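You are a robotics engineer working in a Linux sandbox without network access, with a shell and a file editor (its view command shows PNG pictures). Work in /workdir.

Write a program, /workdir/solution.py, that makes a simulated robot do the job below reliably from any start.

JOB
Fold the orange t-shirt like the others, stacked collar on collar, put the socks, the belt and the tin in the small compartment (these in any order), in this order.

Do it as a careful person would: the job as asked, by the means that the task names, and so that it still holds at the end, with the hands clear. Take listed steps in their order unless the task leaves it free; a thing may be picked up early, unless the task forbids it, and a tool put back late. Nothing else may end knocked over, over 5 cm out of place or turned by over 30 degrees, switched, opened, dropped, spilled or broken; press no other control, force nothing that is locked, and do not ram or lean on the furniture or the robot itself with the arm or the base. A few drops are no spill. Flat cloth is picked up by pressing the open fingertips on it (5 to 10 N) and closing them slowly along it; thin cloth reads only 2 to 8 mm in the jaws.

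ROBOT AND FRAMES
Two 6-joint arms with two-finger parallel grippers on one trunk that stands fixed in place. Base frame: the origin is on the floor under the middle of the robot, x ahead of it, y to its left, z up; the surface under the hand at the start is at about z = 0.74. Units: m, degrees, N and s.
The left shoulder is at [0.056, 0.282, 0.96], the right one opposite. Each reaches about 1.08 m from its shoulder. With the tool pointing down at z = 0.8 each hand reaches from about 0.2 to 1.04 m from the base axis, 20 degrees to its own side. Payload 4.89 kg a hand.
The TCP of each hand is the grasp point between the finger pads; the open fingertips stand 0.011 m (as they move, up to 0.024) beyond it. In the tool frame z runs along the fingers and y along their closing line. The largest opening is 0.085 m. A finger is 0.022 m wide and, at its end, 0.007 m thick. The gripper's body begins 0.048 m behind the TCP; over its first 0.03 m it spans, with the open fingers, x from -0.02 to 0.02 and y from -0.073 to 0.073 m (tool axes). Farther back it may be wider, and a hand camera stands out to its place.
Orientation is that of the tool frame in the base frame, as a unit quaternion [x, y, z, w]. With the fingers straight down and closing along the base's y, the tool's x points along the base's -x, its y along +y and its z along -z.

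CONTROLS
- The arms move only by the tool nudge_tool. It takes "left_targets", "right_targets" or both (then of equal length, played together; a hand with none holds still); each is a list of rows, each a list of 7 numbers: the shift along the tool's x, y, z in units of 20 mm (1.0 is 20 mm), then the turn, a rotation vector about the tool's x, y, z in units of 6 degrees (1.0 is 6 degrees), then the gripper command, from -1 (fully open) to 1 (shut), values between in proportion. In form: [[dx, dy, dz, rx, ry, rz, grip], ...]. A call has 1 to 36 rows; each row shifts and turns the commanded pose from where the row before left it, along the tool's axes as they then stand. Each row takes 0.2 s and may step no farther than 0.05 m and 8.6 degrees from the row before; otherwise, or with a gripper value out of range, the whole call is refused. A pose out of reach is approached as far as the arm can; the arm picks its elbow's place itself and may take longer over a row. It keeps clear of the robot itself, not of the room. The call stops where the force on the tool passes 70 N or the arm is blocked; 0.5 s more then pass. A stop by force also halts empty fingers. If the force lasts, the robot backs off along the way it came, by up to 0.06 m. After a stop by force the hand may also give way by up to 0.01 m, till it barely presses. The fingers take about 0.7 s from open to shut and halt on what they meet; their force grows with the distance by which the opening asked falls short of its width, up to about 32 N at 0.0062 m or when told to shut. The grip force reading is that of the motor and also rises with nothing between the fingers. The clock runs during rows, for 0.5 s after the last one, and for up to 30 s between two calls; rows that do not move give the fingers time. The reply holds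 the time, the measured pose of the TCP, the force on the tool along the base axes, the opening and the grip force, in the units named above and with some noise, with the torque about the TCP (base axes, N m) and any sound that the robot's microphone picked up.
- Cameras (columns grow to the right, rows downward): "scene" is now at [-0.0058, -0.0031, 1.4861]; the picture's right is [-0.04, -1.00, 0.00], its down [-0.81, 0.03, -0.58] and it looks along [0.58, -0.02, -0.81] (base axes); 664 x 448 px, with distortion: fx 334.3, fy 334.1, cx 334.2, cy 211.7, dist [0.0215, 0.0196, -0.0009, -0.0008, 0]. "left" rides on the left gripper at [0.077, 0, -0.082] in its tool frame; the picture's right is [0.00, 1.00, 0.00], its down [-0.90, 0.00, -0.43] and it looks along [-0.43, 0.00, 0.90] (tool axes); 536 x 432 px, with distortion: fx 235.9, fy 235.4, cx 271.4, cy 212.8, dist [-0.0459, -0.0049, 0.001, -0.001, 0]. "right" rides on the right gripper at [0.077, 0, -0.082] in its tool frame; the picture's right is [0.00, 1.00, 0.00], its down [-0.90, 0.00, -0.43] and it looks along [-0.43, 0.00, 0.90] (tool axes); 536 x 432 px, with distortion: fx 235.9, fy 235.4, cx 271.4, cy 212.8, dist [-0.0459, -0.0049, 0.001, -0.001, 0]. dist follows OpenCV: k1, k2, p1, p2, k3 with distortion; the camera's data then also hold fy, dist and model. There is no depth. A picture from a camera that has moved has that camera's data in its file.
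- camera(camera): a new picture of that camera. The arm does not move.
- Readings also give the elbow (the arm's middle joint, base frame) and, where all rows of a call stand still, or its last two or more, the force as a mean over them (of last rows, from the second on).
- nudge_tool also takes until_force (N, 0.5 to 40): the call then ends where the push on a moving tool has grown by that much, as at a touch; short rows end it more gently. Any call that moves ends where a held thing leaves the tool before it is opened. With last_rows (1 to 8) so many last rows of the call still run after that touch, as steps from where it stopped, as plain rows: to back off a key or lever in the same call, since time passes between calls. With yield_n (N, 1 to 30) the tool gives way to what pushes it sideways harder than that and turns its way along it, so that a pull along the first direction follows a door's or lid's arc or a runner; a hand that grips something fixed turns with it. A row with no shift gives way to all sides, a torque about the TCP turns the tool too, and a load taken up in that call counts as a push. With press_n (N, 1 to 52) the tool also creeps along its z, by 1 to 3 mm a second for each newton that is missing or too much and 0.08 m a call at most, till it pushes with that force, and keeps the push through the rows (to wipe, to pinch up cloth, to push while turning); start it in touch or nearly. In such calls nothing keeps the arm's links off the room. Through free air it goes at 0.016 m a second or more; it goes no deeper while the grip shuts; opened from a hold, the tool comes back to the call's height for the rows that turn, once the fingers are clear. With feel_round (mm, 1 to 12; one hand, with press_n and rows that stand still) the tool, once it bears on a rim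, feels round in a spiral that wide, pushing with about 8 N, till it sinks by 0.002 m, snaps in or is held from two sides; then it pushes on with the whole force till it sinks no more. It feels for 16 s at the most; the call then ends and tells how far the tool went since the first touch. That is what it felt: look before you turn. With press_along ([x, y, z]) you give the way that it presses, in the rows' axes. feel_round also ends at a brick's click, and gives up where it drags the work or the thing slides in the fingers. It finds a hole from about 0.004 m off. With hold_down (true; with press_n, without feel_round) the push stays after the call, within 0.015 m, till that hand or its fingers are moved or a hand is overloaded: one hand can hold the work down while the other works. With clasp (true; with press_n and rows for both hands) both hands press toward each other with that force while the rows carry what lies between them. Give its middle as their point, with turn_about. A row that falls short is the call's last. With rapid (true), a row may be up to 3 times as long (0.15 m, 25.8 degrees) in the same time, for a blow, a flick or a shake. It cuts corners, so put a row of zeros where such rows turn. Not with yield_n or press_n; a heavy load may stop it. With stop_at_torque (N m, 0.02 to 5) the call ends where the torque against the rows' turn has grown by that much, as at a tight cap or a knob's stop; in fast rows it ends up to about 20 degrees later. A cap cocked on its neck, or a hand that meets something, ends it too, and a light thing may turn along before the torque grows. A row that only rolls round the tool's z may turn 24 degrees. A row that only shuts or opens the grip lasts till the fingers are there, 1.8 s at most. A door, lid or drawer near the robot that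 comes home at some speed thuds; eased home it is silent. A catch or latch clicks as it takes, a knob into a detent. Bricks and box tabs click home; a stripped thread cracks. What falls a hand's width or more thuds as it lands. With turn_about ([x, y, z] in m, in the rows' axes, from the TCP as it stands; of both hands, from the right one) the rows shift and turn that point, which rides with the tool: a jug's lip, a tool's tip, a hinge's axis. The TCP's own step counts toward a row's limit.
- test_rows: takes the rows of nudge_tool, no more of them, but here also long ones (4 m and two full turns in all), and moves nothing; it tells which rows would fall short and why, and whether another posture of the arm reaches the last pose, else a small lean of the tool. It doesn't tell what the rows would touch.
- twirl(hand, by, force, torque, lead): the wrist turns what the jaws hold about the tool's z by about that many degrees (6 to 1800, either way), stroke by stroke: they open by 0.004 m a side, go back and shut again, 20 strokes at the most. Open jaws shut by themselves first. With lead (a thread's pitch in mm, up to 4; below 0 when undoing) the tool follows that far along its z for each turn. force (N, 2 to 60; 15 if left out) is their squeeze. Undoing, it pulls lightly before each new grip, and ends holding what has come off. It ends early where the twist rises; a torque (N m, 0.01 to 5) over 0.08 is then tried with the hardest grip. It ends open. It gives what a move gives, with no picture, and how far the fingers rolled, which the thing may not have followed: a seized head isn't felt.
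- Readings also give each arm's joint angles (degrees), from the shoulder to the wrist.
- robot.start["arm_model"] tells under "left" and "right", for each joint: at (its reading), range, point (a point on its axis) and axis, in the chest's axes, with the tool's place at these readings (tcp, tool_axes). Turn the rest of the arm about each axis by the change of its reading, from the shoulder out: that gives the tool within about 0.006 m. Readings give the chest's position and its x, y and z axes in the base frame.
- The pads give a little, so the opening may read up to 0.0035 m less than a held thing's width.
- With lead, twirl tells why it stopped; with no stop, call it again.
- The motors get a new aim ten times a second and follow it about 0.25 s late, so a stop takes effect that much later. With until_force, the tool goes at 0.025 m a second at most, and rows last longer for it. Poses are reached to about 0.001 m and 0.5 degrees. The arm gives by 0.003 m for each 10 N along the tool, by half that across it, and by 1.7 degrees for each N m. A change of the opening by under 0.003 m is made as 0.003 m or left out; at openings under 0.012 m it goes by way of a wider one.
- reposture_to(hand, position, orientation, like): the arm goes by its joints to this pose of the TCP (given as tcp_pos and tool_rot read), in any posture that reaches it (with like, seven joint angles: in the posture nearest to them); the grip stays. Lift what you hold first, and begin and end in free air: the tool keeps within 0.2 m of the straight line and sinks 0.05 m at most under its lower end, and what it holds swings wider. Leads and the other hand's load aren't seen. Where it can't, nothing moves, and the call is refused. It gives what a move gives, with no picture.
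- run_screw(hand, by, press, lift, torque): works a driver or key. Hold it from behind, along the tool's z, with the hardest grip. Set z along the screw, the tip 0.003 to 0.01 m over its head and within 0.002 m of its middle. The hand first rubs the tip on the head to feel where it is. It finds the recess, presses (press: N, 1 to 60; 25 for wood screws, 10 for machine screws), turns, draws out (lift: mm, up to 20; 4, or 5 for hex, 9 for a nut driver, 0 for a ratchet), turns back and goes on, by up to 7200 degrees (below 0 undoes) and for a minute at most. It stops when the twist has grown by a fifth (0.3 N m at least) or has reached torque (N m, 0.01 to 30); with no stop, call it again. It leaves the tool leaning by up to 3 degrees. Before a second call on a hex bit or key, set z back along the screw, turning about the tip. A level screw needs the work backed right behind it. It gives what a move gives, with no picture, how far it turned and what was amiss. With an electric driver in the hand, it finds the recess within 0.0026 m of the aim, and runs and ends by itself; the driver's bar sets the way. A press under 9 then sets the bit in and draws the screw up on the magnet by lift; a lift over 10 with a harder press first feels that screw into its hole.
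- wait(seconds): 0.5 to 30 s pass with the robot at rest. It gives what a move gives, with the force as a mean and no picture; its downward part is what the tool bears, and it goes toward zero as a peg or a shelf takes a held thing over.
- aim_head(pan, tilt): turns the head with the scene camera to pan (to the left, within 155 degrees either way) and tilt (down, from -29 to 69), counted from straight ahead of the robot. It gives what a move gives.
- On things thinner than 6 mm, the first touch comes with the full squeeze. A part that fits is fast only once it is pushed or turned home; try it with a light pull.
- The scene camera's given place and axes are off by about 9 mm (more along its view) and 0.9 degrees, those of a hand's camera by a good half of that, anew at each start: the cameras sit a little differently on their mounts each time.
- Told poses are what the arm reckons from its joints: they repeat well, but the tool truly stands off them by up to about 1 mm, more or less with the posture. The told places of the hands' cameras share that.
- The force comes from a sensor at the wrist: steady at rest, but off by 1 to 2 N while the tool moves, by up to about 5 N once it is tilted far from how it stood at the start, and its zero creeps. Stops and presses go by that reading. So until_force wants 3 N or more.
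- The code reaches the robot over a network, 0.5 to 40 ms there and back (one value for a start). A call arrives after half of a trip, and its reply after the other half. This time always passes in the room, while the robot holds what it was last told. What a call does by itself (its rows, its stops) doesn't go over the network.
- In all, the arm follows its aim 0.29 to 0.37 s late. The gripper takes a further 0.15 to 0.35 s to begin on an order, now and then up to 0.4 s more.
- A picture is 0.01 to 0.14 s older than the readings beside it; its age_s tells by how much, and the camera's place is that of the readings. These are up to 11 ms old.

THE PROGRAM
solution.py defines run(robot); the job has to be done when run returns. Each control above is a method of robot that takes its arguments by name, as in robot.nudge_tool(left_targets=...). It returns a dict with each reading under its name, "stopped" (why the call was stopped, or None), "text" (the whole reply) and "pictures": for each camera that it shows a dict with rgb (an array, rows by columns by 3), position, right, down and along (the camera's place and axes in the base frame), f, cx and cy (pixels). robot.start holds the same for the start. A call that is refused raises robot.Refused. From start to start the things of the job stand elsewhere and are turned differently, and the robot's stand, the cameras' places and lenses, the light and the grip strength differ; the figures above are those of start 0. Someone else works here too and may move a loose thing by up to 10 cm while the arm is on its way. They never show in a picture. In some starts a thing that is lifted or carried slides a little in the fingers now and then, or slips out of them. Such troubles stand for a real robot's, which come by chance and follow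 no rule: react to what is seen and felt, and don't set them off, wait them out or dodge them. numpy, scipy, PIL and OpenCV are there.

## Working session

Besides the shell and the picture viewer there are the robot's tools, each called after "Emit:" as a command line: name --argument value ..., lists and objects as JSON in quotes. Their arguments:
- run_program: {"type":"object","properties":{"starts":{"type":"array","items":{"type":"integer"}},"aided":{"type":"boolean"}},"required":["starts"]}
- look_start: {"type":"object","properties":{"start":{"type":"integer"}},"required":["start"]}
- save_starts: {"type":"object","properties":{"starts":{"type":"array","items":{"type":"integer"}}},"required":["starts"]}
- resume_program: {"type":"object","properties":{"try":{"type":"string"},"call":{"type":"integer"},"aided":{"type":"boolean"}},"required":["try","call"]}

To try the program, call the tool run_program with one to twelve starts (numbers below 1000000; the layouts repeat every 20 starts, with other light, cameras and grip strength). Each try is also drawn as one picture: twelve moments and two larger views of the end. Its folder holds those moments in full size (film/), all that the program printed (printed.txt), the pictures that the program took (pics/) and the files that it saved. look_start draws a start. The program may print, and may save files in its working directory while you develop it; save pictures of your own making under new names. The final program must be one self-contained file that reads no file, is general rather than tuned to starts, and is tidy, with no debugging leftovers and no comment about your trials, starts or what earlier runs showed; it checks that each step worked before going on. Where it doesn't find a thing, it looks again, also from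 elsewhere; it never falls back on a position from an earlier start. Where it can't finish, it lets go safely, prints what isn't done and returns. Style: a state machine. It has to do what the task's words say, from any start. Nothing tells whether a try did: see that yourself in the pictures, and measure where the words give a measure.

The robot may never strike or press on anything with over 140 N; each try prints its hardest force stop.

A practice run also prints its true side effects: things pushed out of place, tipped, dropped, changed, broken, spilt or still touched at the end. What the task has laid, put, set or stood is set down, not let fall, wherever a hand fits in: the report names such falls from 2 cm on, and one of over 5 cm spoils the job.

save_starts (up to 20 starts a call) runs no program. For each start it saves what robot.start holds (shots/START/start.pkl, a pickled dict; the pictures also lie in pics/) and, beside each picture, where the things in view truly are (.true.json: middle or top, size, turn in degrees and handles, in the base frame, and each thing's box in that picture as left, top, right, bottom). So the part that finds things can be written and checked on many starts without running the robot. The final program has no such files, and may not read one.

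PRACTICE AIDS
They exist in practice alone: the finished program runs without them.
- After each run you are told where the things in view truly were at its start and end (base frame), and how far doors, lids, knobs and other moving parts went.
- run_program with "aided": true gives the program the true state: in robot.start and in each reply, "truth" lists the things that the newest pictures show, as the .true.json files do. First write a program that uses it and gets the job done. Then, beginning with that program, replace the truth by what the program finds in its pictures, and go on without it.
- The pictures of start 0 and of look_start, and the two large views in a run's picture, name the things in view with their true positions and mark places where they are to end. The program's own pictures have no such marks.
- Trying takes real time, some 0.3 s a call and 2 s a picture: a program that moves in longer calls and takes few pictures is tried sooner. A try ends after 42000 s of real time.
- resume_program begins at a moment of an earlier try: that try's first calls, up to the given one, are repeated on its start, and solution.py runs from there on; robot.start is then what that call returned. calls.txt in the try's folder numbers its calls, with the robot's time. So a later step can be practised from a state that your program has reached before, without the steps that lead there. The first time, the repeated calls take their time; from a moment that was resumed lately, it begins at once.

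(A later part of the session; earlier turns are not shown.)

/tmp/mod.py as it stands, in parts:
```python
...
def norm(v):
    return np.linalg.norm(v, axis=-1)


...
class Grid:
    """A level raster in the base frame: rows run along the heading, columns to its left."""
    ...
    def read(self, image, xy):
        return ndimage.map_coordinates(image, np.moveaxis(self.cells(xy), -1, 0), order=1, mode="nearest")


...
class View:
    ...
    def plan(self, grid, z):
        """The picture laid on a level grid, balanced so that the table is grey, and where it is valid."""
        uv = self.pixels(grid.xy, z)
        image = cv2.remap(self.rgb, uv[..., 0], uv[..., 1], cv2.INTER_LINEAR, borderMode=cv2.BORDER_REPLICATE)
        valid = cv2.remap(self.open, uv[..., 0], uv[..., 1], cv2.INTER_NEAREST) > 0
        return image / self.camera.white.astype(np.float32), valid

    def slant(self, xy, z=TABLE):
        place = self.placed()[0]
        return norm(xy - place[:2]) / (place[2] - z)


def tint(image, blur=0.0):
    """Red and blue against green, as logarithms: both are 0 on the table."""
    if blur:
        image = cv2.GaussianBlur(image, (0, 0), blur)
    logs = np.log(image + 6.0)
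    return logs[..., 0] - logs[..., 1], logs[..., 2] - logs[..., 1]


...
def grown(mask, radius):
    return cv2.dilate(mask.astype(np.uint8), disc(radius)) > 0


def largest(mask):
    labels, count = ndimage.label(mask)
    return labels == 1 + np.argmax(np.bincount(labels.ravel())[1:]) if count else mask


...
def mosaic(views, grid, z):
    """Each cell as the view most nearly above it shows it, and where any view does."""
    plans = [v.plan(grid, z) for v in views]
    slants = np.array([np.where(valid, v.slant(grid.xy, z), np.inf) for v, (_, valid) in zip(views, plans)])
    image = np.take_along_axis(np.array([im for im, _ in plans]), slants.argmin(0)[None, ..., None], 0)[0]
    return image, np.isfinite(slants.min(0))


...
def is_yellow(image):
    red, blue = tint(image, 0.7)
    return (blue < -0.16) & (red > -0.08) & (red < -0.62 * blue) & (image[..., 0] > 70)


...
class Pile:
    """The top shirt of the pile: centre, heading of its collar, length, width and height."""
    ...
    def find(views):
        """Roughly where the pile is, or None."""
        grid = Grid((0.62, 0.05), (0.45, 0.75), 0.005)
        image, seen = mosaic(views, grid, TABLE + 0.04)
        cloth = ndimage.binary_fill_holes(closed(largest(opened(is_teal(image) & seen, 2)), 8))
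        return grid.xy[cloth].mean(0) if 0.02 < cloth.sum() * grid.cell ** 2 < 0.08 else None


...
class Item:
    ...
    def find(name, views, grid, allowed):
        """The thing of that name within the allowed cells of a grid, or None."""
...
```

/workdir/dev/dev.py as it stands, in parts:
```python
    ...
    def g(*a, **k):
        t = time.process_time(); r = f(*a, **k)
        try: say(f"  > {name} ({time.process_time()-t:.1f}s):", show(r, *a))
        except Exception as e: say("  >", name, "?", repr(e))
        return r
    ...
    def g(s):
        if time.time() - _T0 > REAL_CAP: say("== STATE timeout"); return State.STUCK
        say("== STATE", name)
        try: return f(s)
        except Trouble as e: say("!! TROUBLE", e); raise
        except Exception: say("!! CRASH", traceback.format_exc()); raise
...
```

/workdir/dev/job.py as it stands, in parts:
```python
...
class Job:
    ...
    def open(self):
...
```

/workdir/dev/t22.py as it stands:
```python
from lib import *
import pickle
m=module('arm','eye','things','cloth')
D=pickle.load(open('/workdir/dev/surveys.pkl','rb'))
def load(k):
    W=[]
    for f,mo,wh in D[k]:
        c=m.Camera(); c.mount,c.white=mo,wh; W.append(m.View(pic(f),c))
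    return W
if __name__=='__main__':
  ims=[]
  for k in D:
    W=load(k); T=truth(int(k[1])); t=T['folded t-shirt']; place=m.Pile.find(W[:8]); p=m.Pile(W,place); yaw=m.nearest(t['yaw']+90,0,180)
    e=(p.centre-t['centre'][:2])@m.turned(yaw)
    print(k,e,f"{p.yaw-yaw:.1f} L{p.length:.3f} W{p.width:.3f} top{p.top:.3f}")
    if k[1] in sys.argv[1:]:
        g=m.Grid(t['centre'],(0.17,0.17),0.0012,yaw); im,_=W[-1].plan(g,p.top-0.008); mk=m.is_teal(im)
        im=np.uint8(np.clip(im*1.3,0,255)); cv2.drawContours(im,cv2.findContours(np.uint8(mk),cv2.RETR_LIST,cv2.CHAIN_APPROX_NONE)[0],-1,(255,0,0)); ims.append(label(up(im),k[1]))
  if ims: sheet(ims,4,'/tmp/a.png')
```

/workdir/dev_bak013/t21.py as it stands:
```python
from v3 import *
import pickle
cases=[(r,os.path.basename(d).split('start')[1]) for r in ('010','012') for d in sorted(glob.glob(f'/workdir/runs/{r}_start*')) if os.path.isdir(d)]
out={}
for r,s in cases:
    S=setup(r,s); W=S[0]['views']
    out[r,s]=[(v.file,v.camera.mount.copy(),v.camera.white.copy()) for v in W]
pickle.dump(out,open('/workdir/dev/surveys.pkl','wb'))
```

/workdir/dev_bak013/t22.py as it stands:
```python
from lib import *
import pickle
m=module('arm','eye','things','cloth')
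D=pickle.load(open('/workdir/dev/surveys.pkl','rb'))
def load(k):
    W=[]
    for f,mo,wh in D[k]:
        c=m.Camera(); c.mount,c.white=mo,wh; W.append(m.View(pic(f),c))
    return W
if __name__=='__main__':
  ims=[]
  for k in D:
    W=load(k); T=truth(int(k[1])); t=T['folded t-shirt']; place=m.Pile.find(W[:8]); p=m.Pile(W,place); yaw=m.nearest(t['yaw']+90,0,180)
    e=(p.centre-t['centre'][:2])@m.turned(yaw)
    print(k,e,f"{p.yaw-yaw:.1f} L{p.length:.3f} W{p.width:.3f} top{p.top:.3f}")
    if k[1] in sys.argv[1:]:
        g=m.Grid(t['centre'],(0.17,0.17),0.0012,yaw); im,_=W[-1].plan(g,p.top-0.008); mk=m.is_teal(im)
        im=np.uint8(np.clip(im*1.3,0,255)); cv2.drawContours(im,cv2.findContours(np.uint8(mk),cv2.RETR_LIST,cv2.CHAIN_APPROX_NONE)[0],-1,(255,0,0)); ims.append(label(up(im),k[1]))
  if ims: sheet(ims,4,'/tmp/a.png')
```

```bash
cd /workdir/dev; cat > t27.py <<'E'
from t22 import *
def level2(views, grid, region, levels, er=6, s1=1.0, s2=3.0):
    def agreement(z):
        marks = []
        for view in views:
            image, valid = view.plan(grid, z)
            logs = np.log(image + 10)
            marks.append((cv2.GaussianBlur(logs, (0, 0), s1) - cv2.GaussianBlur(logs, (0, 0), s2), ~m.grown(~valid, er) & region))
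        pairs = [(a[p & q].ravel(), b[p & q].ravel()) for i, (a, p) in enumerate(marks) for b, q in marks[:i]]
        return sum(a @ b for a, b in pairs) / (sum(np.sqrt((a @ a) * (b @ b)) for a, b in pairs) + 1e-9)
    return np.array([agreement(z) for z in levels])
levels=m.TABLE+np.arange(0.01,0.1,0.004)
for k in D:
    W=load(k); c=m.Pile.find(W[:8]); g=m.Grid(c,(0.17,0.17),0.002); region=m.norm(g.xy-c)<0.085
    a=level2(W,g,region,levels,0); b=level2(W,g,region,levels,7)
    print(k,len(W),np.round(c,2),f"{levels[a.argmax()]:.3f} {a.max():.2f} {a.min():.2f} | {levels[b.argmax()]:.3f} {b.max():.2f} {b.min():.2f}", np.int32(100*b) if b.max()-b.min()<0.25 else '')
E
time python3 t27.py
```

```text
('010', '80') 9 [0.4  0.34] 0.774 0.63 0.03 | 0.774 0.62 0.02 
('010', '82') 9 [0.57 0.31] 0.778 0.75 0.10 | 0.778 0.75 0.11 
('010', '85') 9 [0.55 0.28] 0.778 0.81 0.16 | 0.778 0.81 0.17 
('010', '87') 9 [0.4  0.21] 0.778 0.57 0.12 | 0.778 0.57 0.13 
('010', '89') 9 [0.4  0.28] 0.774 0.66 0.09 | 0.774 0.66 0.10 
('010', '90') 9 [0.4 0.5] 0.774 0.58 -0.06 | 0.774 0.57 -0.09 
('010', '91') 9 [0.56 0.29] 0.778 0.85 0.18 | 0.778 0.85 0.18 
('010', '92') 9 [0.39 0.37] 0.774 0.53 0.05 | 0.774 0.60 0.04 
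('010', '93') 9 [0.56 0.45] 0.778 0.81 0.06 | 0.778 0.86 0.06 
('010', '94') 9 [0.46 0.34] 0.778 0.66 0.03 | 0.778 0.66 0.02 
('010', '95') 9 [0.4 0.5] 0.774 0.57 -0.04 | 0.774 0.58 -0.06 
('010', '98') 9 [0.43 0.25] 0.778 0.77 0.06 | 0.778 0.77 0.06 
('012', '41') 9 [0.56 0.31] 0.778 0.73 0.08 | 0.778 0.73 0.08 
('012', '42') 9 [0.57 0.31] 0.778 0.72 0.11 | 0.778 0.71 0.11 
('012', '46') 9 [0.42 0.31] 0.778 0.62 0.06 | 0.778 0.61 0.05 
('012', '49') 9 [0.4  0.28] 0.778 0.70 0.08 | 0.778 0.69 0.09 
('012', '50') 9 [0.41 0.5 ] 0.774 0.60 -0.08 | 0.774 0.60 -0.10 
('012', '51') 9 [0.56 0.29] 0.778 0.80 0.18 | 0.778 0.80 0.19 
('012', '52') 9 [0.39 0.37] 0.778 0.52 0.06 | 0.778 0.52 0.09 
('012', '53') 9 [0.56 0.45] 0.778 0.76 0.07 | 0.778 0.82 0.07 
('012', '55') 9 [0.4 0.5] 0.774 0.57 -0.09 | 0.774 0.58 -0.12 
('012', '57') 9 [0.5 0.3] 0.778 0.83 0.09 | 0.778 0.83 0.09 
('012', '58') 9 [0.44 0.26] 0.778 0.74 0.06 | 0.778 0.74 0.07 
('012', '59') 9 [0.46 0.32] 0.778 0.71 0.04 | 0.778 0.69 0.02 
('013', '40') 9 [0.4  0.34] 0.778 0.68 0.06 | 0.778 0.68 0.06 
('013', '42') 9 [0.57 0.31] 0.778 0.73 0.15 | 0.778 0.72 0.15 
('013', '43') 9 [0.41 0.36] 0.778 0.73 0.02 | 0.778 0.73 -0.01 
('013', '44') 9 [0.49 0.32] 0.778 0.77 0.06 | 0.778 0.76 0.05 
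('013', '45') 9 [0.55 0.28] 0.778 0.83 0.15 | 0.778 0.84 0.15 
('013', '47') 9 [0.4  0.21] 0.778 0.69 0.13 | 0.778 0.69 0.14 
('013', '48') 9 [0.45 0.32] 0.778 0.72 0.05 | 0.778 0.71 0.04 
('013', '49') 9 [0.4  0.28] 0.778 0.69 0.10 | 0.778 0.69 0.11 
('013', '50') 9 [0.4 0.5] 0.770 0.61 0.01 | 0.774 0.62 0.01 
('013', '53') 9 [0.56 0.45] 0.782 0.77 0.08 | 0.782 0.83 0.09 
('013', '54') 9 [0.45 0.34] 0.778 0.67 0.05 | 0.778 0.65 0.03 
('013', '56') 9 [0.41 0.22] 0.778 0.77 0.07 | 0.778 0.78 0.07 
('014', '21') 9 [0.56 0.31] 0.778 0.81 0.03 | 0.778 0.81 0.02 
('014', '22') 9 [0.57 0.31] 0.778 0.72 0.13 | 0.778 0.71 0.15 
('014', '23') 9 [0.41 0.36] 0.778 0.71 0.04 | 0.778 0.73 0.01 
('014', '24') 9 [0.5  0.32] 0.778 0.77 0.06 | 0.778 0.76 0.07 
('014', '26') 9 [0.42 0.31] 0.778 0.65 0.07 | 0.778 0.67 0.06 
('014', '29') 9 [0.4  0.28] 0.778 0.60 0.10 | 0.778 0.60 0.11 
('014', '30') 9 [0.4 0.5] 0.778 0.56 -0.02 | 0.774 0.58 -0.04 
('014', '32') 9 [0.4  0.37] 0.774 0.52 0.05 | 0.774 0.55 0.04 
('014', '35') 9 [0.4 0.5] 0.774 0.60 0.01 | 0.774 0.60 0.00 
('014', '37') 9 [0.5 0.3] 0.778 0.76 0.04 | 0.778 0.76 0.03 
('014', '38') 9 [0.44 0.25] 0.778 0.62 0.05 | 0.778 0.61 0.06 
('014', '39') 9 [0.46 0.32] 0.778 0.67 0.03 | 0.778 0.65 0.03 
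real	1m16.327s
user	1m16.142s
sys	0m0.192s
```

```bash
cd /workdir/dev; grep -n "survey\|calibrate\|track" ../runs/014_start35/log.txt | cut -c1-250; cat t21.py; cat > t28.py <<'E'
from t27 import *
E
python3 - <<'E'
import sys; sys.argv=['x']
exec(open('/workdir/dev/t27.py').read().split('levels=m.TABLE')[0])
for k in [('014','35'),('014','30'),('013','50'),('010','95'),('014','32'),('014','21')]:
    W=load(k); c=m.Pile.find(W[:8]); g=m.Grid(c,(0.17,0.17),0.002); region=m.norm(g.xy-c)<0.085
    levels=m.TABLE+np.arange(0.01,0.1,0.002)
    print(k,np.int32(100*level2(W,g,region,levels,0)), m.Pile(W,c).top)
    print([round(float(v.plan(g,0.778)[1][region].mean()),2) for v in W],[round(float(v.slant(c)),2) for v in W])
E
```

```text
2:== STATE survey
22:  > calibrate (2.5s): 0.0004
25:  > survey (8.1s): pile [0.373 0.501] 8.1 0.239 0.198 0.770 box [0.584 0.533] 8.1 0.237 0.075 0.34
105:  > track (0.1s): True 0.40 [0.584 0.533] 8.1
133:  > track (0.1s): True 0.29 [0.555 0.527] 7.6
156:  > track (0.1s): True 0.28 [0.555 0.527] 7.6
179:  > track (0.1s): True 0.28 [0.555 0.527] 7.6
203:  > track (0.1s): True 0.28 [0.555 0.527] 7.6
227:  > track (0.0s): True 0.28 [0.555 0.527] 7.6
251:  > track (0.1s): True 0.28 [0.555 0.527] 7.6
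275:  > track (0.1s): True 0.28 [0.555 0.527] 7.6
299:  > track (0.1s): True 0.28 [0.555 0.527] 7.6
324:  > track (0.1s): True 0.28 [0.555 0.527] 7.6
348:  > track (0.1s): True 0.28 [0.555 0.527] 7.6
373:  > track (0.1s): True 0.28 [0.555 0.527] 7.6
397:  > track (0.1s): True 0.28 [0.555 0.527] 7.6
421:  > track (0.1s): True 0.27 [0.555 0.527] 7.6
from v3 import *
import pickle
cases=[(r,os.path.basename(d).split('start')[1]) for r in ('010','012','013','014') for d in sorted(glob.glob(f'/workdir/runs/{r}_start*')) if os.path.isdir(d)]
out=pickle.load(open("surveys.pkl","rb"))
for r,s in cases:
    if (r,s) in out: continue
    S=setup(r,s); W=S[0]['views']
    out[r,s]=[(v.file,v.camera.mount.copy(),v.camera.white.copy()) for v in W]
pickle.dump(out,open('/workdir/dev/surveys.pkl','wb'))
('014', '35') [41 43 49 49 49 48 49 50 53 55 57 59 60 60 59 56 52 47 41 34 28 22 17 13  9  6  3  2  1  0  0  1  2  4  6  7  7  7  7  7  6  6  5  5  4  4] 0.782
[1.0, 0.0, 0.0, 0.0, 0.41, 0.0, 0.44, 0.0, 1.0] [0.64, 1.51, 0.73, 1.61, 0.79, 1.57, 0.75, 2.09, 0.11]
('014', '30') [ 2  1  5 14 27 37 42 39 40 40 45 50 54 57 55 52 47 41 34 28 22 17 12  8  4  1 -1 -2 -2  0  0  2  4  6  7  8  8  8  8  8  8  8  7  7  6  5] 0.784
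[1.0, 0.0, 0.0, 0.0, 0.45, 0.0, 0.4, 0.0, 1.0] [0.67, 1.52, 0.77, 1.58, 0.79, 1.59, 0.79, 2.1, 0.11]
('013', '50') [16 17 21 30 42 53 54 54 56 59 61 61 61 59 56 52 47 41 34 28 22 17 12  8  4  2  1  1  1  2  3  3  4  5  5  6  6  6  7  8  9  9  8  8  6  5] 0.78
[1.0, 0.0, 0.0, 0.0, 0.44, 0.0, 0.41, 0.0, 1.0] [0.65, 1.48, 0.75, 1.58, 0.78, 1.51, 0.77, 2.03, 0.11]
('010', '95') [20 17 18 22 32 42 46 48 50 53 55 56 57 56 54 51 46 41 35 30 24 19 15 11  7  4  2  1  0  0  2  4  5  7  8  8  7  6  5  3  1  0 -1 -2 -3 -5] 0.782
[1.0, 0.0, 0.0, 0.0, 0.42, 0.0, 0.38, 0.0, 1.0] [0.67, 1.51, 0.77, 1.6, 0.8, 1.59, 0.81, 2.1, 0.05]
('014', '32') [19 28 34 36 37 36 36 36 38 40 45 49 52 52 50 47 42 36 31 26 22 18 15 13 10  8  6  5  5  5  5  7  9 10 12 13 13 12 12 11 10 11 11 12 13 13] 0.784
[1.0, 0.12, 0.27, 0.44, 0.9, 0.0, 0.22, 0.0, 1.0] [0.37, 1.22, 0.51, 1.3, 0.54, 1.27, 0.51, 1.73, 0.11]
('014', '21') [17 18 21 23 26 29 32 35 40 46 54 61 69 76 80 80 76 68 59 50 42 35 30 26 22 19 17 15 13 11  9  8  6  5  5  4  3  3  3  2  2  2  2  2  3  3] 0.786
[0.92, 0.98, 0.71, 1.0, 1.0, 0.0, 1.0, 0.0, 1.0] [0.52, 1.18, 0.24, 1.13, 0.29, 1.1, 0.17, 1.51, 0.19]
```

```bash
cd /workdir/dev; cat > t28.py <<'E'
from t22 import *
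levels=m.TABLE+np.arange(0.01,0.1,0.002)
def curves(W,c):
    g=m.Grid(c,(0.12,0.12),0.002)
    regs=[m.norm(g.xy-c-np.array(d))<0.085 for d in ((0,0),(0.015,0),(-0.015,0),(0,0.015),(0,-0.015))]
    out={}
    for z in levels:
        P=[v.plan(g,z) for v in W]; P=[(im,va) for im,va in P if va.any()]
        for name in ('old','erode','tint','tinte'):
            marks=[]
            for im,va in P:
                if name in('old','erode'): f=np.log(im+10); f=cv2.GaussianBlur(f,(0,0),1.0)-cv2.GaussianBlur(f,(0,0),3.0)
                else: f=np.dstack(m.tint(im)); f=cv2.GaussianBlur(f,(0,0),1.0)-cv2.GaussianBlur(f,(0,0),4.0)
                marks.append((f,va if name in('old','tint') else ~m.grown(~va,7)))
            row=[]
            for r in regs:
                pairs=[(a[p&q&r].ravel(),b[p&q&r].ravel()) for i,(a,p) in enumerate(marks) for b,q in marks[:i]]
                row.append(sum(a@b for a,b in pairs)/(sum(np.sqrt((a@a)*(b@b)) for a,b in pairs)+1e-9))
            out.setdefault(name,[]).append(row)
    return {k:np.array(v) for k,v in out.items()}
for k in [('014','35'),('014','30'),('013','50'),('010','95'),('010','90'),('012','55'),('014','32'),('012','52'),('014','29'),('010','87'),('014','21'),('013','53')]:
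    W=load(k); c=m.Pile.find(W[:8]); o=curves(W,c)
    print(k,*[f"{n}:{np.int32(np.round(1000*levels[ndimage.gaussian_filter1d(a,1.0,axis=0,mode='nearest').argmax(0)]))-700}" for n,a in o.items()])
    if k[1] in('35',): print(np.int32(100*o['tinte'][:,0]))
E
grep -n "^import\|^from" lib.py; sed -i 's/^from t22 import \*$/from t22 import *\nfrom scipy import ndimage/' t28.py; time python3 t28.py; sed -n 14,25p ../runs/014_start35/log.txt | cut -c1-200
```

```text
1:import glob,json,os,sys,types,cv2,numpy as np
26:from util import sheet,label
('014', '35') old:[74 66 80 76 62] erode:[76 68 80 76 62] tint:[76 74 80 76 72] tinte:[76 74 80 76 72]
[25 27 30 34 39 45 51 58 64 70 75 79 81 82 81 77 73 67 60 53 45 38 31 24 19 14  9  6  4  3  2  1  1  1  1  1  1  2  2  2  2  2  2  2  2  2]
('014', '30') old:[76 74 78 76 64] erode:[74 64 78 76 64] tint:[74 72 78 76 72] tinte:[74 72 78 76 74]
('013', '50') old:[72 66 76 74 64] erode:[72 66 78 74 60] tint:[74 72 78 76 72] tinte:[74 72 78 74 72]
('010', '95') old:[74 64 78 76 64] erode:[74 66 78 76 58] tint:[74 72 78 76 72] tinte:[74 72 78 76 74]
('010', '90') old:[74 66 78 76 66] erode:[72 64 78 74 64] tint:[74 72 76 74 74] tinte:[74 72 78 74 72]
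('012', '55') old:[76 64 78 76 64] erode:[76 70 78 76 64] tint:[74 72 78 76 72] tinte:[74 72 78 76 72]
('014', '32') old:[76 58 78 74 58] erode:[76 58 78 72 56] tint:[72 70 76 70 72] tinte:[70 70 76 70 72]
('012', '52') old:[76 60 78 66 58] erode:[76 60 78 64 58] tint:[72 72 76 74 72] tinte:[72 72 78 74 72]
('014', '29') old:[76 74 80 76 74] erode:[76 74 80 76 74] tint:[76 74 78 76 74] tinte:[76 74 78 76 74]
('010', '87') old:[76 74 80 76 74] erode:[76 74 80 76 74] tint:[76 74 78 78 74] tinte:[76 74 78 76 74]
('014', '21') old:[78 78 80 78 76] erode:[78 78 80 78 76] tint:[78 78 78 78 76] tinte:[78 78 78 78 76]
('013', '53') old:[80 82 80 78 80] erode:[80 80 80 78 80] tint:[80 78 80 80 78] tinte:[80 80 80 80 78]
[  8] camera left
[  9] camera right
[ 10] t=10.4 real=33 n=6 ['rapid'] stop=None m=0.255 | l [0.62 0.25 1.  ] [-0.  0.  0.] F[-0.1  0.  -0.8] w=85.1 | r [ 0.621 -0.25   1.   ] [ 0.  0. -0.] F[0.1 0.  0. ] w=85.1
[ 11] camera left
   TRUTH gift box {'centre': [0.414, 0.508, 0.758], 'yaw': -82.0, 'tilt': 0}
[ 12] camera right
[ 13] t=13.1 real=43 n=5 ['rapid'] stop=None m=0.242 | l [0.441 0.492 1.06 ] [-0.  0.  0.] F[ 0.2 -0.4 -0.1] w=85.1 | r [ 0.451 -0.299  1.06 ] [-0.  0.  0.] F[0.  0.5 0.1] w=85.1
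[ 14] camera left
  > calibrate (2.5s): 0.0004
  > find_items (1.0s): {'socks': '[0.739 0.464] 0.058x0.044 158', 'belt': '[0.708 0.396] 0.052x0.040 55', 'tin': '[0.675 0.329] 0.041x0.039 52'}
  > assess (0.0s): State.OPEN area 0.026 cut False sun None off 0.000 hem None None
  > survey (8.1s): pile [0.373 0.501] 8.1 0.239 0.198 0.770 box [0.584 0.533] 8.1 0.237 0.075 0.34
real	0m38.624s
user	0m38.682s
sys	0m0.112s
```

```bash
cd /workdir/dev; grep -n "STATE\|TROUBLE\|best_place\|assess" ../runs/014_start26/log.txt | sed -n 14,48p | cut -c1-210; grep -n -A12 -m1 "STATE spread" <(tail -n +330 ../runs/014_start26/log.txt) | cut -c1-220; tail -12 ../runs/014_start26/log.txt | cut -c1-220
```

```text
85:== STATE fold_side
96:== STATE check_side
102:== STATE stack
122:== STATE check_stack
129:== STATE unstack
137:== STATE inspect
142:  > assess (0.0s): State.OPEN area 0.048 cut False sun [ 0.476 -0.011] off 0.006 hem None origin [ 0.52  -0.022] yaw -1.2 top 0.122 len 0.431 L [0.075 0.078 0.079 0.079 0.079 0.078 0.075 0.076] R [0.079 0.0
143:== STATE open
144:  > best_place (2.3s): (array([ 0.48, -0.09]), -50) room 0.025 cost 0.006
145:  > best_place (0.2s): (array([0.44, 0.  ]), 90) room 0.045 cost 0.000
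161:== STATE inspect
166:  > assess (0.0s): State.OPEN area 0.049 cut False sun None off 0.006 hem None origin [ 0.52  -0.022] yaw -1.2 top 0.122 len 0.431 L [0.075 0.078 0.079 0.079 0.079 0.078 0.075 0.076] R [0.079 0.078 0.079 0.
167:== STATE open
168:  > best_place (2.2s): (array([ 0.48, -0.09]), -50) room 0.025 cost 0.006
169:  > best_place (0.1s): (array([0.44, 0.  ]), 90) room 0.045 cost 0.000
176:!! TROUBLE an arm fell short
179:== STATE inspect
183:  > assess (0.0s): State.OPEN area 0.049 cut False sun None off 0.006 hem None origin [ 0.52  -0.022] yaw -1.2 top 0.122 len 0.431 L [0.075 0.078 0.079 0.079 0.079 0.078 0.075 0.076] R [0.079 0.078 0.079 0.
184:== STATE open
185:  > best_place (1.9s): (array([ 0.48, -0.09]), -50) room 0.025 cost 0.006
186:  > best_place (0.1s): (array([0.44, 0.  ]), 90) room 0.045 cost 0.000
193:!! TROUBLE an arm fell short
196:== STATE inspect
200:  > assess (0.0s): State.OPEN area 0.049 cut False sun None off 0.006 hem None origin [ 0.52  -0.022] yaw -1.2 top 0.122 len 0.431 L [0.075 0.078 0.079 0.079 0.079 0.078 0.075 0.076] R [0.079 0.078 0.079 0.
201:== STATE open
202:  > best_place (2.2s): (array([ 0.48, -0.09]), -50) room 0.025 cost 0.006
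203:  > best_place (0.1s): (array([0.44, 0.  ]), 90) room 0.045 cost 0.000
210:!! TROUBLE an arm fell short
213:== STATE inspect
217:  > assess (0.0s): State.OPEN area 0.049 cut False sun None off 0.006 hem None origin [ 0.52  -0.022] yaw -1.2 top 0.122 len 0.431 L [0.075 0.078 0.079 0.079 0.079 0.078 0.075 0.076] R [0.079 0.078 0.079 0.
218:== STATE open
219:  > best_place (1.9s): (array([ 0.48, -0.09]), -50) room 0.025 cost 0.006
220:  > best_place (0.1s): (array([0.44, 0.  ]), 90) room 0.045 cost 0.000
227:!! TROUBLE an arm fell short
230:== STATE inspect
!! TROUBLE an arm fell short
== STATE inspect
[180] t=323.5 real=6869 n=24 ['rapid'] stop=None m=0.003 | l [ 0.306 -0.276  1.089] [  0.   0. -25.] F[-0.5  0.8 -1.5] w=84.9 | r [ 0.495 -0.29   1.047] [180.  -2. -28.] F[ 0.  -0.5 -0.3] w=85.1
!! TROUBLE an arm fell short
== STATE inspect
[181] t=324.7 real=6874 n=24 ['rapid'] stop=None m=0.003 | l [ 0.306 -0.276  1.089] [  0.   0. -25.] F[-0.9  0.2 -1.7] w=84.9 | r [ 0.495 -0.29   1.047] [180.  -2. -28.] F[ 0.2 -0.3 -0.3] w=85.1
!! TROUBLE an arm fell short
== STATE finish
[182] t=327.9 real=6882 n=12 ['rapid'] stop=None m=0.094 | l [0.383 0.178 0.865] [90. -0. 25.] F[ 1.2 -1.1  1.8] w=84.9 | r [ 0.5   -0.451  1.059] [-0.  0.  0.] F[ 0.5  0.8 -0.4] w=85.1
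[183] camera left
   TRUTH orange t-shirt {'centre': [0.353, -0.287, 0.766], 'corners': [[0.466, -0.357, 0.75], [0.49, -0.265, 0.75], [0.246, -0.207, 0.758], [0.209, -0.292, 0.755]], 'top_z': 0.817, 'own_corners': [[0.453, -0.303, 0.741],
[184] t=330.1 real=6890 n=7 ['rapid'] stop=None m=0.229 | l [0.45  0.301 1.06 ] [ 0.  0. -0.] F[ 0.5 -0.7 -0.7] w=84.9 | r [ 0.449 -0.3    1.059] [ 0. -0. -0.] F[ 0.2 -0.1 -0.1] w=85.1
```

```bash
cd /workdir/dev; sed -n 101,135p ../runs/014_start35/log.txt | grep -v TRUTH | cut -c1-230; python3 - <<'E'
import glob,re,numpy as np
rows=[]
for f in glob.glob('/workdir/runs/01[0-4]_start*/log.txt'):
    L=open(f).read().split('\n')
    for i,l in enumerate(L):
        for h,a in re.findall(r'\| ([lr]) \[([^\]]*)\]',l):
            p=np.array(a.split(),float)
            if p[2]<0.8: rows.append((round(float(np.hypot(*p[:2])),3),h,p.tolist(),f.split('/')[3],'SHORT' if 'fell short' in L[i+1] else ''))
rows.sort()
for r in rows[:24]: print(r)
E
```

```text
  > check_side (0.6s): State.STACK origin [0.582 0.093] yaw 24.8 top 0.125 len 0.429 L [0.082 0.082 0.082 0.083 0.084 0.083 0.084 0.086] R [0.081 0.081 0.082 0.084 0.084 0.085 0.084 0.084] max 0.086 0.085 bulge 0.001 0.002
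== STATE stack
[ 62] t=118.3 real=3441 n=7 ['rapid'] stop=None m=0.231 | l [0.621 0.528 0.999] [ 0. -0. -0.] F[-0.3 -0.9 -0.3] w=85.1 | r [ 0.449 -0.3    1.059] [-0.  0. -0.] F[0.  0.6 0.6] w=84.8
[ 63] camera left
  > track (0.1s): True 0.40 [0.584 0.533] 8.1
[ 64] t=121.3 real=3454 n=8 ['rapid'] stop=None m=0.019 | l [0.465 0.116 0.839] [-65.   1.  -2.] F[-0.2  0.1  0.1] w=85.1 | r [ 0.523 -0.008  0.841] [115.  -1.   3.] F[-0.2 -0.1  0.3] w=84.8
[ 65] camera left
[ 66] camera right
  > still_at (0.0s): 0.83
  > still_at (0.0s): 0.84
[ 67] t=123.0 real=3488 n=5 [] stop=None m=0.021 | l [0.467 0.115 0.749] [-66.   1.  -3.] F[-0.2 -0.4  1.2] w=70.4 | r [ 0.523 -0.009  0.749] [115.  -1.   3.] F[0.  0.3 0.6] w=70.1
[ 68] t=127.1 real=3758 n=4 ['press_n'] stop=None m=0.020 | l [0.467 0.114 0.744] [-65.   2.  -3.] F[-0.7 -1.6  7.5] w=7.2 | r [ 0.524 -0.008  0.745] [115.  -1.   2.] F[0.  0.7 6.5] w=6.7
[ 69] t=132.8 real=4032 n=21 [] stop=None m=0.018 | l [0.503 0.587 1.008] [-81.   0.  -2.] F[ 0.1 -2.  -0.2] w=6.7 | r [0.526 0.454 1.004] [98. 13. 26.] F[-0.1  2.8 -1.2] w=6.7
[ 70] camera left
[ 71] camera right
[ 72] camera scene
[ 73] t=136.0 real=4226 n=12 [] stop=None m=0.012 | l [0.288 0.559 0.796] [-82. -32.  -7.] F[-8.8 -1.  32.7] w=6.1 | r [0.307 0.424 0.796] [ 98. -25.   5.] F[-5.8 -1.2 19.6] w=6.4
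[ 74] t=138.6 real=4366 n=9 [] stop=None m=0.019 | l [0.434 0.579 0.877] [-82.   1.  -3.] F[-0.1  0.   0.1] w=30.1 | r [0.454 0.443 0.873] [98.  8. 11.] F[-0.5  0.9  0. ] w=28.5
== STATE check_stack
[ 75] t=141.6 real=4374 n=11 ['rapid'] stop=None m=0.146 | l [0.367 0.543 1.05 ] [-82.  -0.   0.] F[0.8 0.2 0.3] w=84.8 | r [ 0.45  -0.3    1.058] [0. 0. 1.] F[0.  0.9 0.2] w=85.1
[ 76] camera left
[ 77] t=144.9 real=4385 n=12 ['rapid'] stop=None m=0.172 | l [0.379 0.459 1.05 ] [98.  0. -0.] F[ 0.4  0.7 -0.6] w=84.8 | r [ 0.451 -0.301  1.061] [-0. -0. -0.] F[-0.7  0.8  0.3] w=85.1
[ 78] camera left
  > check_stack (0.3s): State.CHECK_ITEMS misfit(min,max,size) [ 0.02  -0.009  0.008 -0.    -0.012  0.008]
== STATE check_items
[ 79] t=147.1 real=4393 n=7 ['rapid'] stop=None m=0.232 | l [0.625 0.527 1.   ] [-0. -0.  0.] F[0.3 0.1 0.1] w=84.8 | r [ 0.45  -0.3    1.061] [-0. -0.  0.] F[-0.5  0.4  0.7] w=85.1
[ 80] camera left
  > track (0.1s): True 0.29 [0.555 0.527] 7.6
  > find_items (0.0s): {'belt': '[0.704 0.396] 0.049x0.032 94', 'tin': '[0.677 0.329] 0.044x0.040 125'}
== STATE fetch
(0.229, 'r', [0.205, 0.101, 0.789], '014_start26', '')
(0.229, 'r', [0.205, 0.101, 0.789], '014_start26', 'SHORT')
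(0.229, 'r', [0.22, -0.065, 0.775], '014_start29', '')
(0.229, 'r', [0.22, -0.065, 0.775], '014_start29', 'SHORT')
(0.232, 'r', [0.208, 0.102, 0.789], '014_start26', '')
(0.232, 'r', [0.208, 0.102, 0.789], '014_start26', 'SHORT')
(0.232, 'r', [0.208, 0.103, 0.788], '014_start26', '')
(0.232, 'r', [0.208, 0.103, 0.788], '014_start26', 'SHORT')
(0.232, 'r', [0.222, -0.067, 0.75], '014_start29', '')
(0.232, 'r', [0.222, -0.066, 0.743], '014_start29', '')
(0.233, 'r', [0.208, 0.104, 0.788], '014_start26', '')
(0.233, 'r', [0.208, 0.104, 0.788], '014_start26', 'SHORT')
(0.235, 'r', [0.214, -0.096, 0.786], '014_start29', '')
(0.235, 'r', [0.214, -0.096, 0.786], '014_start29', 'SHORT')
(0.237, 'r', [0.216, -0.097, 0.783], '014_start29', '')
(0.238, 'r', [0.217, -0.097, 0.783], '014_start29', 'SHORT')
(0.242, 'r', [0.229, -0.077, 0.748], '012_start46', '')
(0.243, 'r', [0.237, 0.052, 0.753], '014_start26', '')
(0.244, 'r', [0.231, -0.078, 0.745], '012_start46', '')
(0.244, 'r', [0.239, 0.048, 0.743], '014_start26', '')
(0.244, 'r', [0.239, 0.048, 0.746], '014_start26', '')
(0.245, 'r', [0.232, -0.08, 0.753], '012_start46', '')
(0.247, 'r', [0.232, -0.085, 0.753], '014_start26', '')
(0.248, 'r', [0.244, 0.045, 0.752], '012_start46', '')
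```

```bash
cd /workdir/dev; cat > t28.py <<'E'
from t22 import *
from scipy import ndimage
levels=m.TABLE+np.arange(0.01,0.1,0.002)
def curves(W,c):
    g=m.Grid(c,(0.12,0.12),0.002)
    im,seen=m.mosaic(W,g,m.TABLE+0.04); sun=g.xy[m.largest(m.is_yellow(im)&seen&(m.norm(g.xy-c)<0.09))].mean(0)
    regs=[m.norm(g.xy-sun)<r for r in (0.045,0.06)]
    out={}
    for z in levels:
        P=[v.plan(g,z) for v in W]; P=[(im,va) for im,va in P if va.any()]
        for name in ('old','tint'):
            marks=[]
            for im,va in P:
                if name in('old','erode'): f=np.log(im+10); f=cv2.GaussianBlur(f,(0,0),1.0)-cv2.GaussianBlur(f,(0,0),3.0)
                else: f=np.dstack(m.tint(im)); f=cv2.GaussianBlur(f,(0,0),1.0)-cv2.GaussianBlur(f,(0,0),3.0)
                marks.append((f,va))
            row=[]
            for r in regs:
                pairs=[(a[p&q&r].ravel(),b[p&q&r].ravel()) for i,(a,p) in enumerate(marks) for b,q in marks[:i]]
                row.append(sum(a@b for a,b in pairs)/(sum(np.sqrt((a@a)*(b@b)) for a,b in pairs)+1e-9))
            out.setdefault(name,[]).append(row)
    return {k:np.array(v) for k,v in out.items()},sun
R=[]
for k in D:
    W=load(k); c=m.Pile.find(W[:8]); o,sun=curves(W,c)
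    r=np.concatenate([np.int32(np.round(1000*levels[ndimage.gaussian_filter1d(a,1.0,axis=0,mode='nearest').argmax(0)]))-700 for n,a in o.items()]); R.append(r)
    if np.abs(r-79).max()>1: print(k,r,np.round(sun-c,3), np.round(o['old'].max(0),2))
R=np.array(R); print(R.mean(0),R.std(0),R.min(0),R.max(0))
E
time python3 t28.py
```

```text
('014', '32') [78 78 76 78] [-0.058  0.005] [0.96 0.96]
('014', '35') [82 82 82 82] [-0.055 -0.004] [0.97 0.96]
[79.042 79.167 78.917 79.083] [1.079 1.067 1.152 1.077] [78 78 76 78] [82 82 82 82]
real	1m0.491s
user	1m0.134s
sys	0m0.472s
```

```bash
cd /workdir/dev; cat t23.py; python3 t23.py 013 40 43 44 45 47 48 49 50 53 54 56; python3 t23.py 014 21 22 23 30 37 38 39; grep -h "check_stack (" ../runs/013_start*/log.txt ../runs/014_start{21,22,30,38,39}/log.txt | cut -c24-140
```

```text
"""t23.py run starts: true packet in the pile's frame + hand poses at the end of the lay"""
from v3 import *
run=sys.argv[1]
for s in sys.argv[2:]:
    S=parse(run,s); T=truth(int(s)); p=T['folded t-shirt']; yaw=m.nearest(p['yaw']+90,0,180); R=m.turned(yaw); c=np.array(p['centre'][:2])
    st=[x for x in S if x['name']=='stack']; ck=[x for x in S if x['name']=='check_stack']
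    if not ck: print(s,'-'); continue
    t=[x['truth'] for x in S if x['truth']][-1]
    C=(np.array(t['corners'])[:,:2]-c)@R; C=C[np.argsort(C[:,0])]; near=C[:2][np.argsort(C[:2,1])]; far=C[2:][np.argsort(C[2:,1])]
    L=[l for l in st[-1]['lines'] if ' t=' in l]; l=L[-2]
    P=[(np.array(a.split(),float),np.array(b.split(),float)) for a,b in re.findall(r'\| \w \[([^\]]*)\] \[([^\]]*)\]',l)]
    mid=((P[0][0][:2]+P[1][0][:2])/2-c)@R; own=(np.array(t['own_corners'])[:,:2]-c)@R
    mm=lambda a: np.round(np.array(a)*1000).astype(int)
    print(s,'near',mm(near).tolist(),'far',mm(far).tolist(),'neck',mm((np.array(t['neck'][:2])-c)@R),'ctr',mm((np.array(t['centre'][:2])-c)@R),'hem',mm(own[:2]).tolist(),'top',t['top_z'],'| hands',mm(mid),'span',mm(m.norm(P[0][0]-P[1][0])),'lean',np.round(P[0][1][1:]@R),np.round(P[1][1][1:]@R),'w',re.findall(r'w=([\d.]+)',l))
40 near [[-116, -80], [-112, 77]] far [[92, -87], [80, 95]] neck [89  0] ctr [-20   2] hem [[64, 52], [64, -49]] top 0.825 | hands [-92  -4] span 132 lean [-13.  -1.] [-12.   3.] w ['6.8', '6.8']
43 near [[-125, -80], [-122, 77]] far [[69, -110], [75, 111]] neck [90  3] ctr [-21  -1] hem [[65, 32], [41, -34]] top 0.819 | hands [-95  -2] span 134 lean [-12.  -3.] [-12.   3.] w ['7.3', '7.3']
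44 near [[-109, -86], [-116, 66]] far [[100, -86], [84, 103]] neck [99 -5] ctr [-10  -1] hem [[79, 40], [73, -52]] top 0.824 | hands [-90  -3] span 126 lean [ 1. -5.] [0. 5.] w ['5.5', '5.9']
45 near [[-113, -80], [-119, 72]] far [[101, -81], [90, 96]] neck [99  8] ctr [-16   0] hem [[71, 32], [66, -64]] top 0.82 | hands [-91  -5] span 133 lean [15. -3.] [15.  3.] w ['7.6', '6.8']
47 near [[-115, -85], [-118, 78]] far [[82, -89], [81, 105]] neck [92  9] ctr [-18   4] hem [[71, 38], [67, -43]] top 0.821 | hands [-89  -2] span 136 lean [-12.  -3.] [-12.   3.] w ['6.7', '6.7']
48 near [[-117, -80], [-117, 76]] far [[77, -102], [75, 102]] neck [87  4] ctr [-20   0] hem [[72, 30], [56, -43]] top 0.817 | hands [-90  -3] span 129 lean [-1. -1.] [-0.  4.] w ['7.6', '6.9']
49 near [[-113, -83], [-113, 77]] far [[92, -89], [80, 106]] neck [91 -2] ctr [-15   2] hem [[79, 61], [66, -45]] top 0.825 | hands [-88   1] span 131 lean [-11.  -4.] [-12.   5.] w ['7.2', '7.2']
50 near [[-122, -84], [-125, 82]] far [[82, -84], [71, 106]] neck [77  0] ctr [-28   2] hem [[47, 30], [26, -46]] top 0.823 | hands [-93  -1] span 136 lean [-22.  -3.] [-19.  11.] w ['6.5', '6.5']
53 near [[-107, -77], [-108, 79]] far [[102, -82], [90, 86]] neck [99 -6] ctr [-11   0] hem [[86, 25], [83, -48]] top 0.82 | hands [-87  -1] span 124 lean [15. -5.] [15.  5.] w ['7.2', '7.2']
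54 near [[-122, -81], [-116, 76]] far [[75, -100], [86, 82]] neck [80 -3] ctr [-25  -2] hem [[51, 12], [54, -41]] top 0.827 | hands [-93  -4] span 129 lean [-12.  -5.] [-11.   3.] w ['7.3', '7.3']
56 near [[-119, -84], [-117, 79]] far [[93, -88], [81, 103]] neck [89 -1] ctr [-17   0] hem [[70, 30], [53, -30]] top 0.817 | hands [-91  -3] span 120 lean [-12.  -6.] [-12.   6.] w ['7.3', '7.3']
21 near [[-111, -80], [-109, 72]] far [[92, -98], [90, 95]] neck [100   9] ctr [-12   3] hem [[64, 47], [74, -54]] top 0.822 | hands [-87   1] span 134 lean [-0. -3.] [0. 4.] w ['8.0', '6.0']
22 near [[-114, -78], [-114, 79]] far [[94, -87], [84, 93]] neck [97 -3] ctr [-17   0] hem [[64, 37], [47, -32]] top 0.825 | hands [-91  -1] span 133 lean [15. -3.] [15.  3.] w ['7.2', '6.8']
23 near [[-102, -76], [-108, 75]] far [[99, -89], [79, 102]] neck [104   0] ctr [-11   4] hem [[74, 50], [62, -41]] top 0.829 | hands [-82   0] span 120 lean [-12.  -6.] [-12.   6.] w ['7.2', '7.2']
30 near [[-94, -81], [-89, 81]] far [[115, -81], [91, 115]] neck [112  -3] ctr [-1  8] hem [[75, 69], [62, -28]] top 0.825 | hands [-73  -1] span 131 lean [-32.  -4.] [-21.   7.] w ['6.5', '7.9']
37 near [[-108, -84], [-110, 66]] far [[100, -91], [91, 87]] neck [98 -1] ctr [-11  -1] hem [[80, 42], [41, -19]] top 0.827 | hands [-82  -1] span 126 lean [-0. -5.] [0. 5.] w ['7.3', '7.3']
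38 near [[-102, -89], [-110, 78]] far [[104, -70], [68, 119]] neck [98  8] ctr [-13   9] hem [[74, 76], [57, -44]] top 0.824 | hands [-86  -3] span 136 lean [-2.  0.] [0. 3.] w ['8.1', '6.7']
39 near [[-109, -79], [-105, 83]] far [[107, -86], [92, 96]] neck [102   1] ctr [-10   4] hem [[81, 56], [69, -25]] top 0.821 | hands [-85   0] span 136 lean [ 0. -2.] [-0.  3.] w ['7.2', '6.5']
 State.CHECK_ITEMS misfit(min,max,size) [-0.009  0.004 -0.008  0.007  0.001  0.004]
 State.CHECK_ITEMS misfit(min,max,size) [-0.013 -0.015 -0.008  0.012  0.005  0.027]
 State.CHECK_ITEMS misfit(min,max,size) [-0.005  0.     0.006  0.007  0.011  0.007]
 State.CHECK_ITEMS misfit(min,max,size) [-0.007 -0.006  0.003  0.006  0.009  0.013]
 State.CHECK_ITEMS misfit(min,max,size) [-0.011  0.002  0.     0.014  0.011  0.011]
 State.CHECK_ITEMS misfit(min,max,size) [-0.009 -0.006 -0.012  0.01  -0.003  0.016]
 State.CHECK_ITEMS misfit(min,max,size) [-0.009 -0.003 -0.001  0.011  0.007  0.014]
 State.CHECK_ITEMS misfit(min,max,size) [-0.019  0.001 -0.024  0.017 -0.005  0.016]
 State.CHECK_ITEMS misfit(min,max,size) [-0.004 -0.003  0.003 -0.004  0.006 -0.001]
 State.CHECK_ITEMS misfit(min,max,size) [-0.014 -0.006 -0.014 -0.007 -0.    -0.001]
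 State.CHECK_ITEMS misfit(min,max,size) [-0.009  0.001 -0.006  0.01   0.004  0.009]
 State.CHECK_ITEMS misfit(min,max,size) [-0.004 -0.004  0.007  0.007  0.011  0.01 ]
 State.CHECK_ITEMS misfit(min,max,size) [-0.008 -0.004  0.003  0.003  0.011  0.008]
 State.CHECK_ITEMS misfit(min,max,size) [0.01  0.003 0.012 0.02  0.002 0.016]
 State.CHECK_ITEMS misfit(min,max,size) [-0.002  0.006  0.002  0.021  0.005  0.016]
 State.CHECK_ITEMS misfit(min,max,size) [-0.004  0.001  0.013  0.008  0.017  0.008]
```

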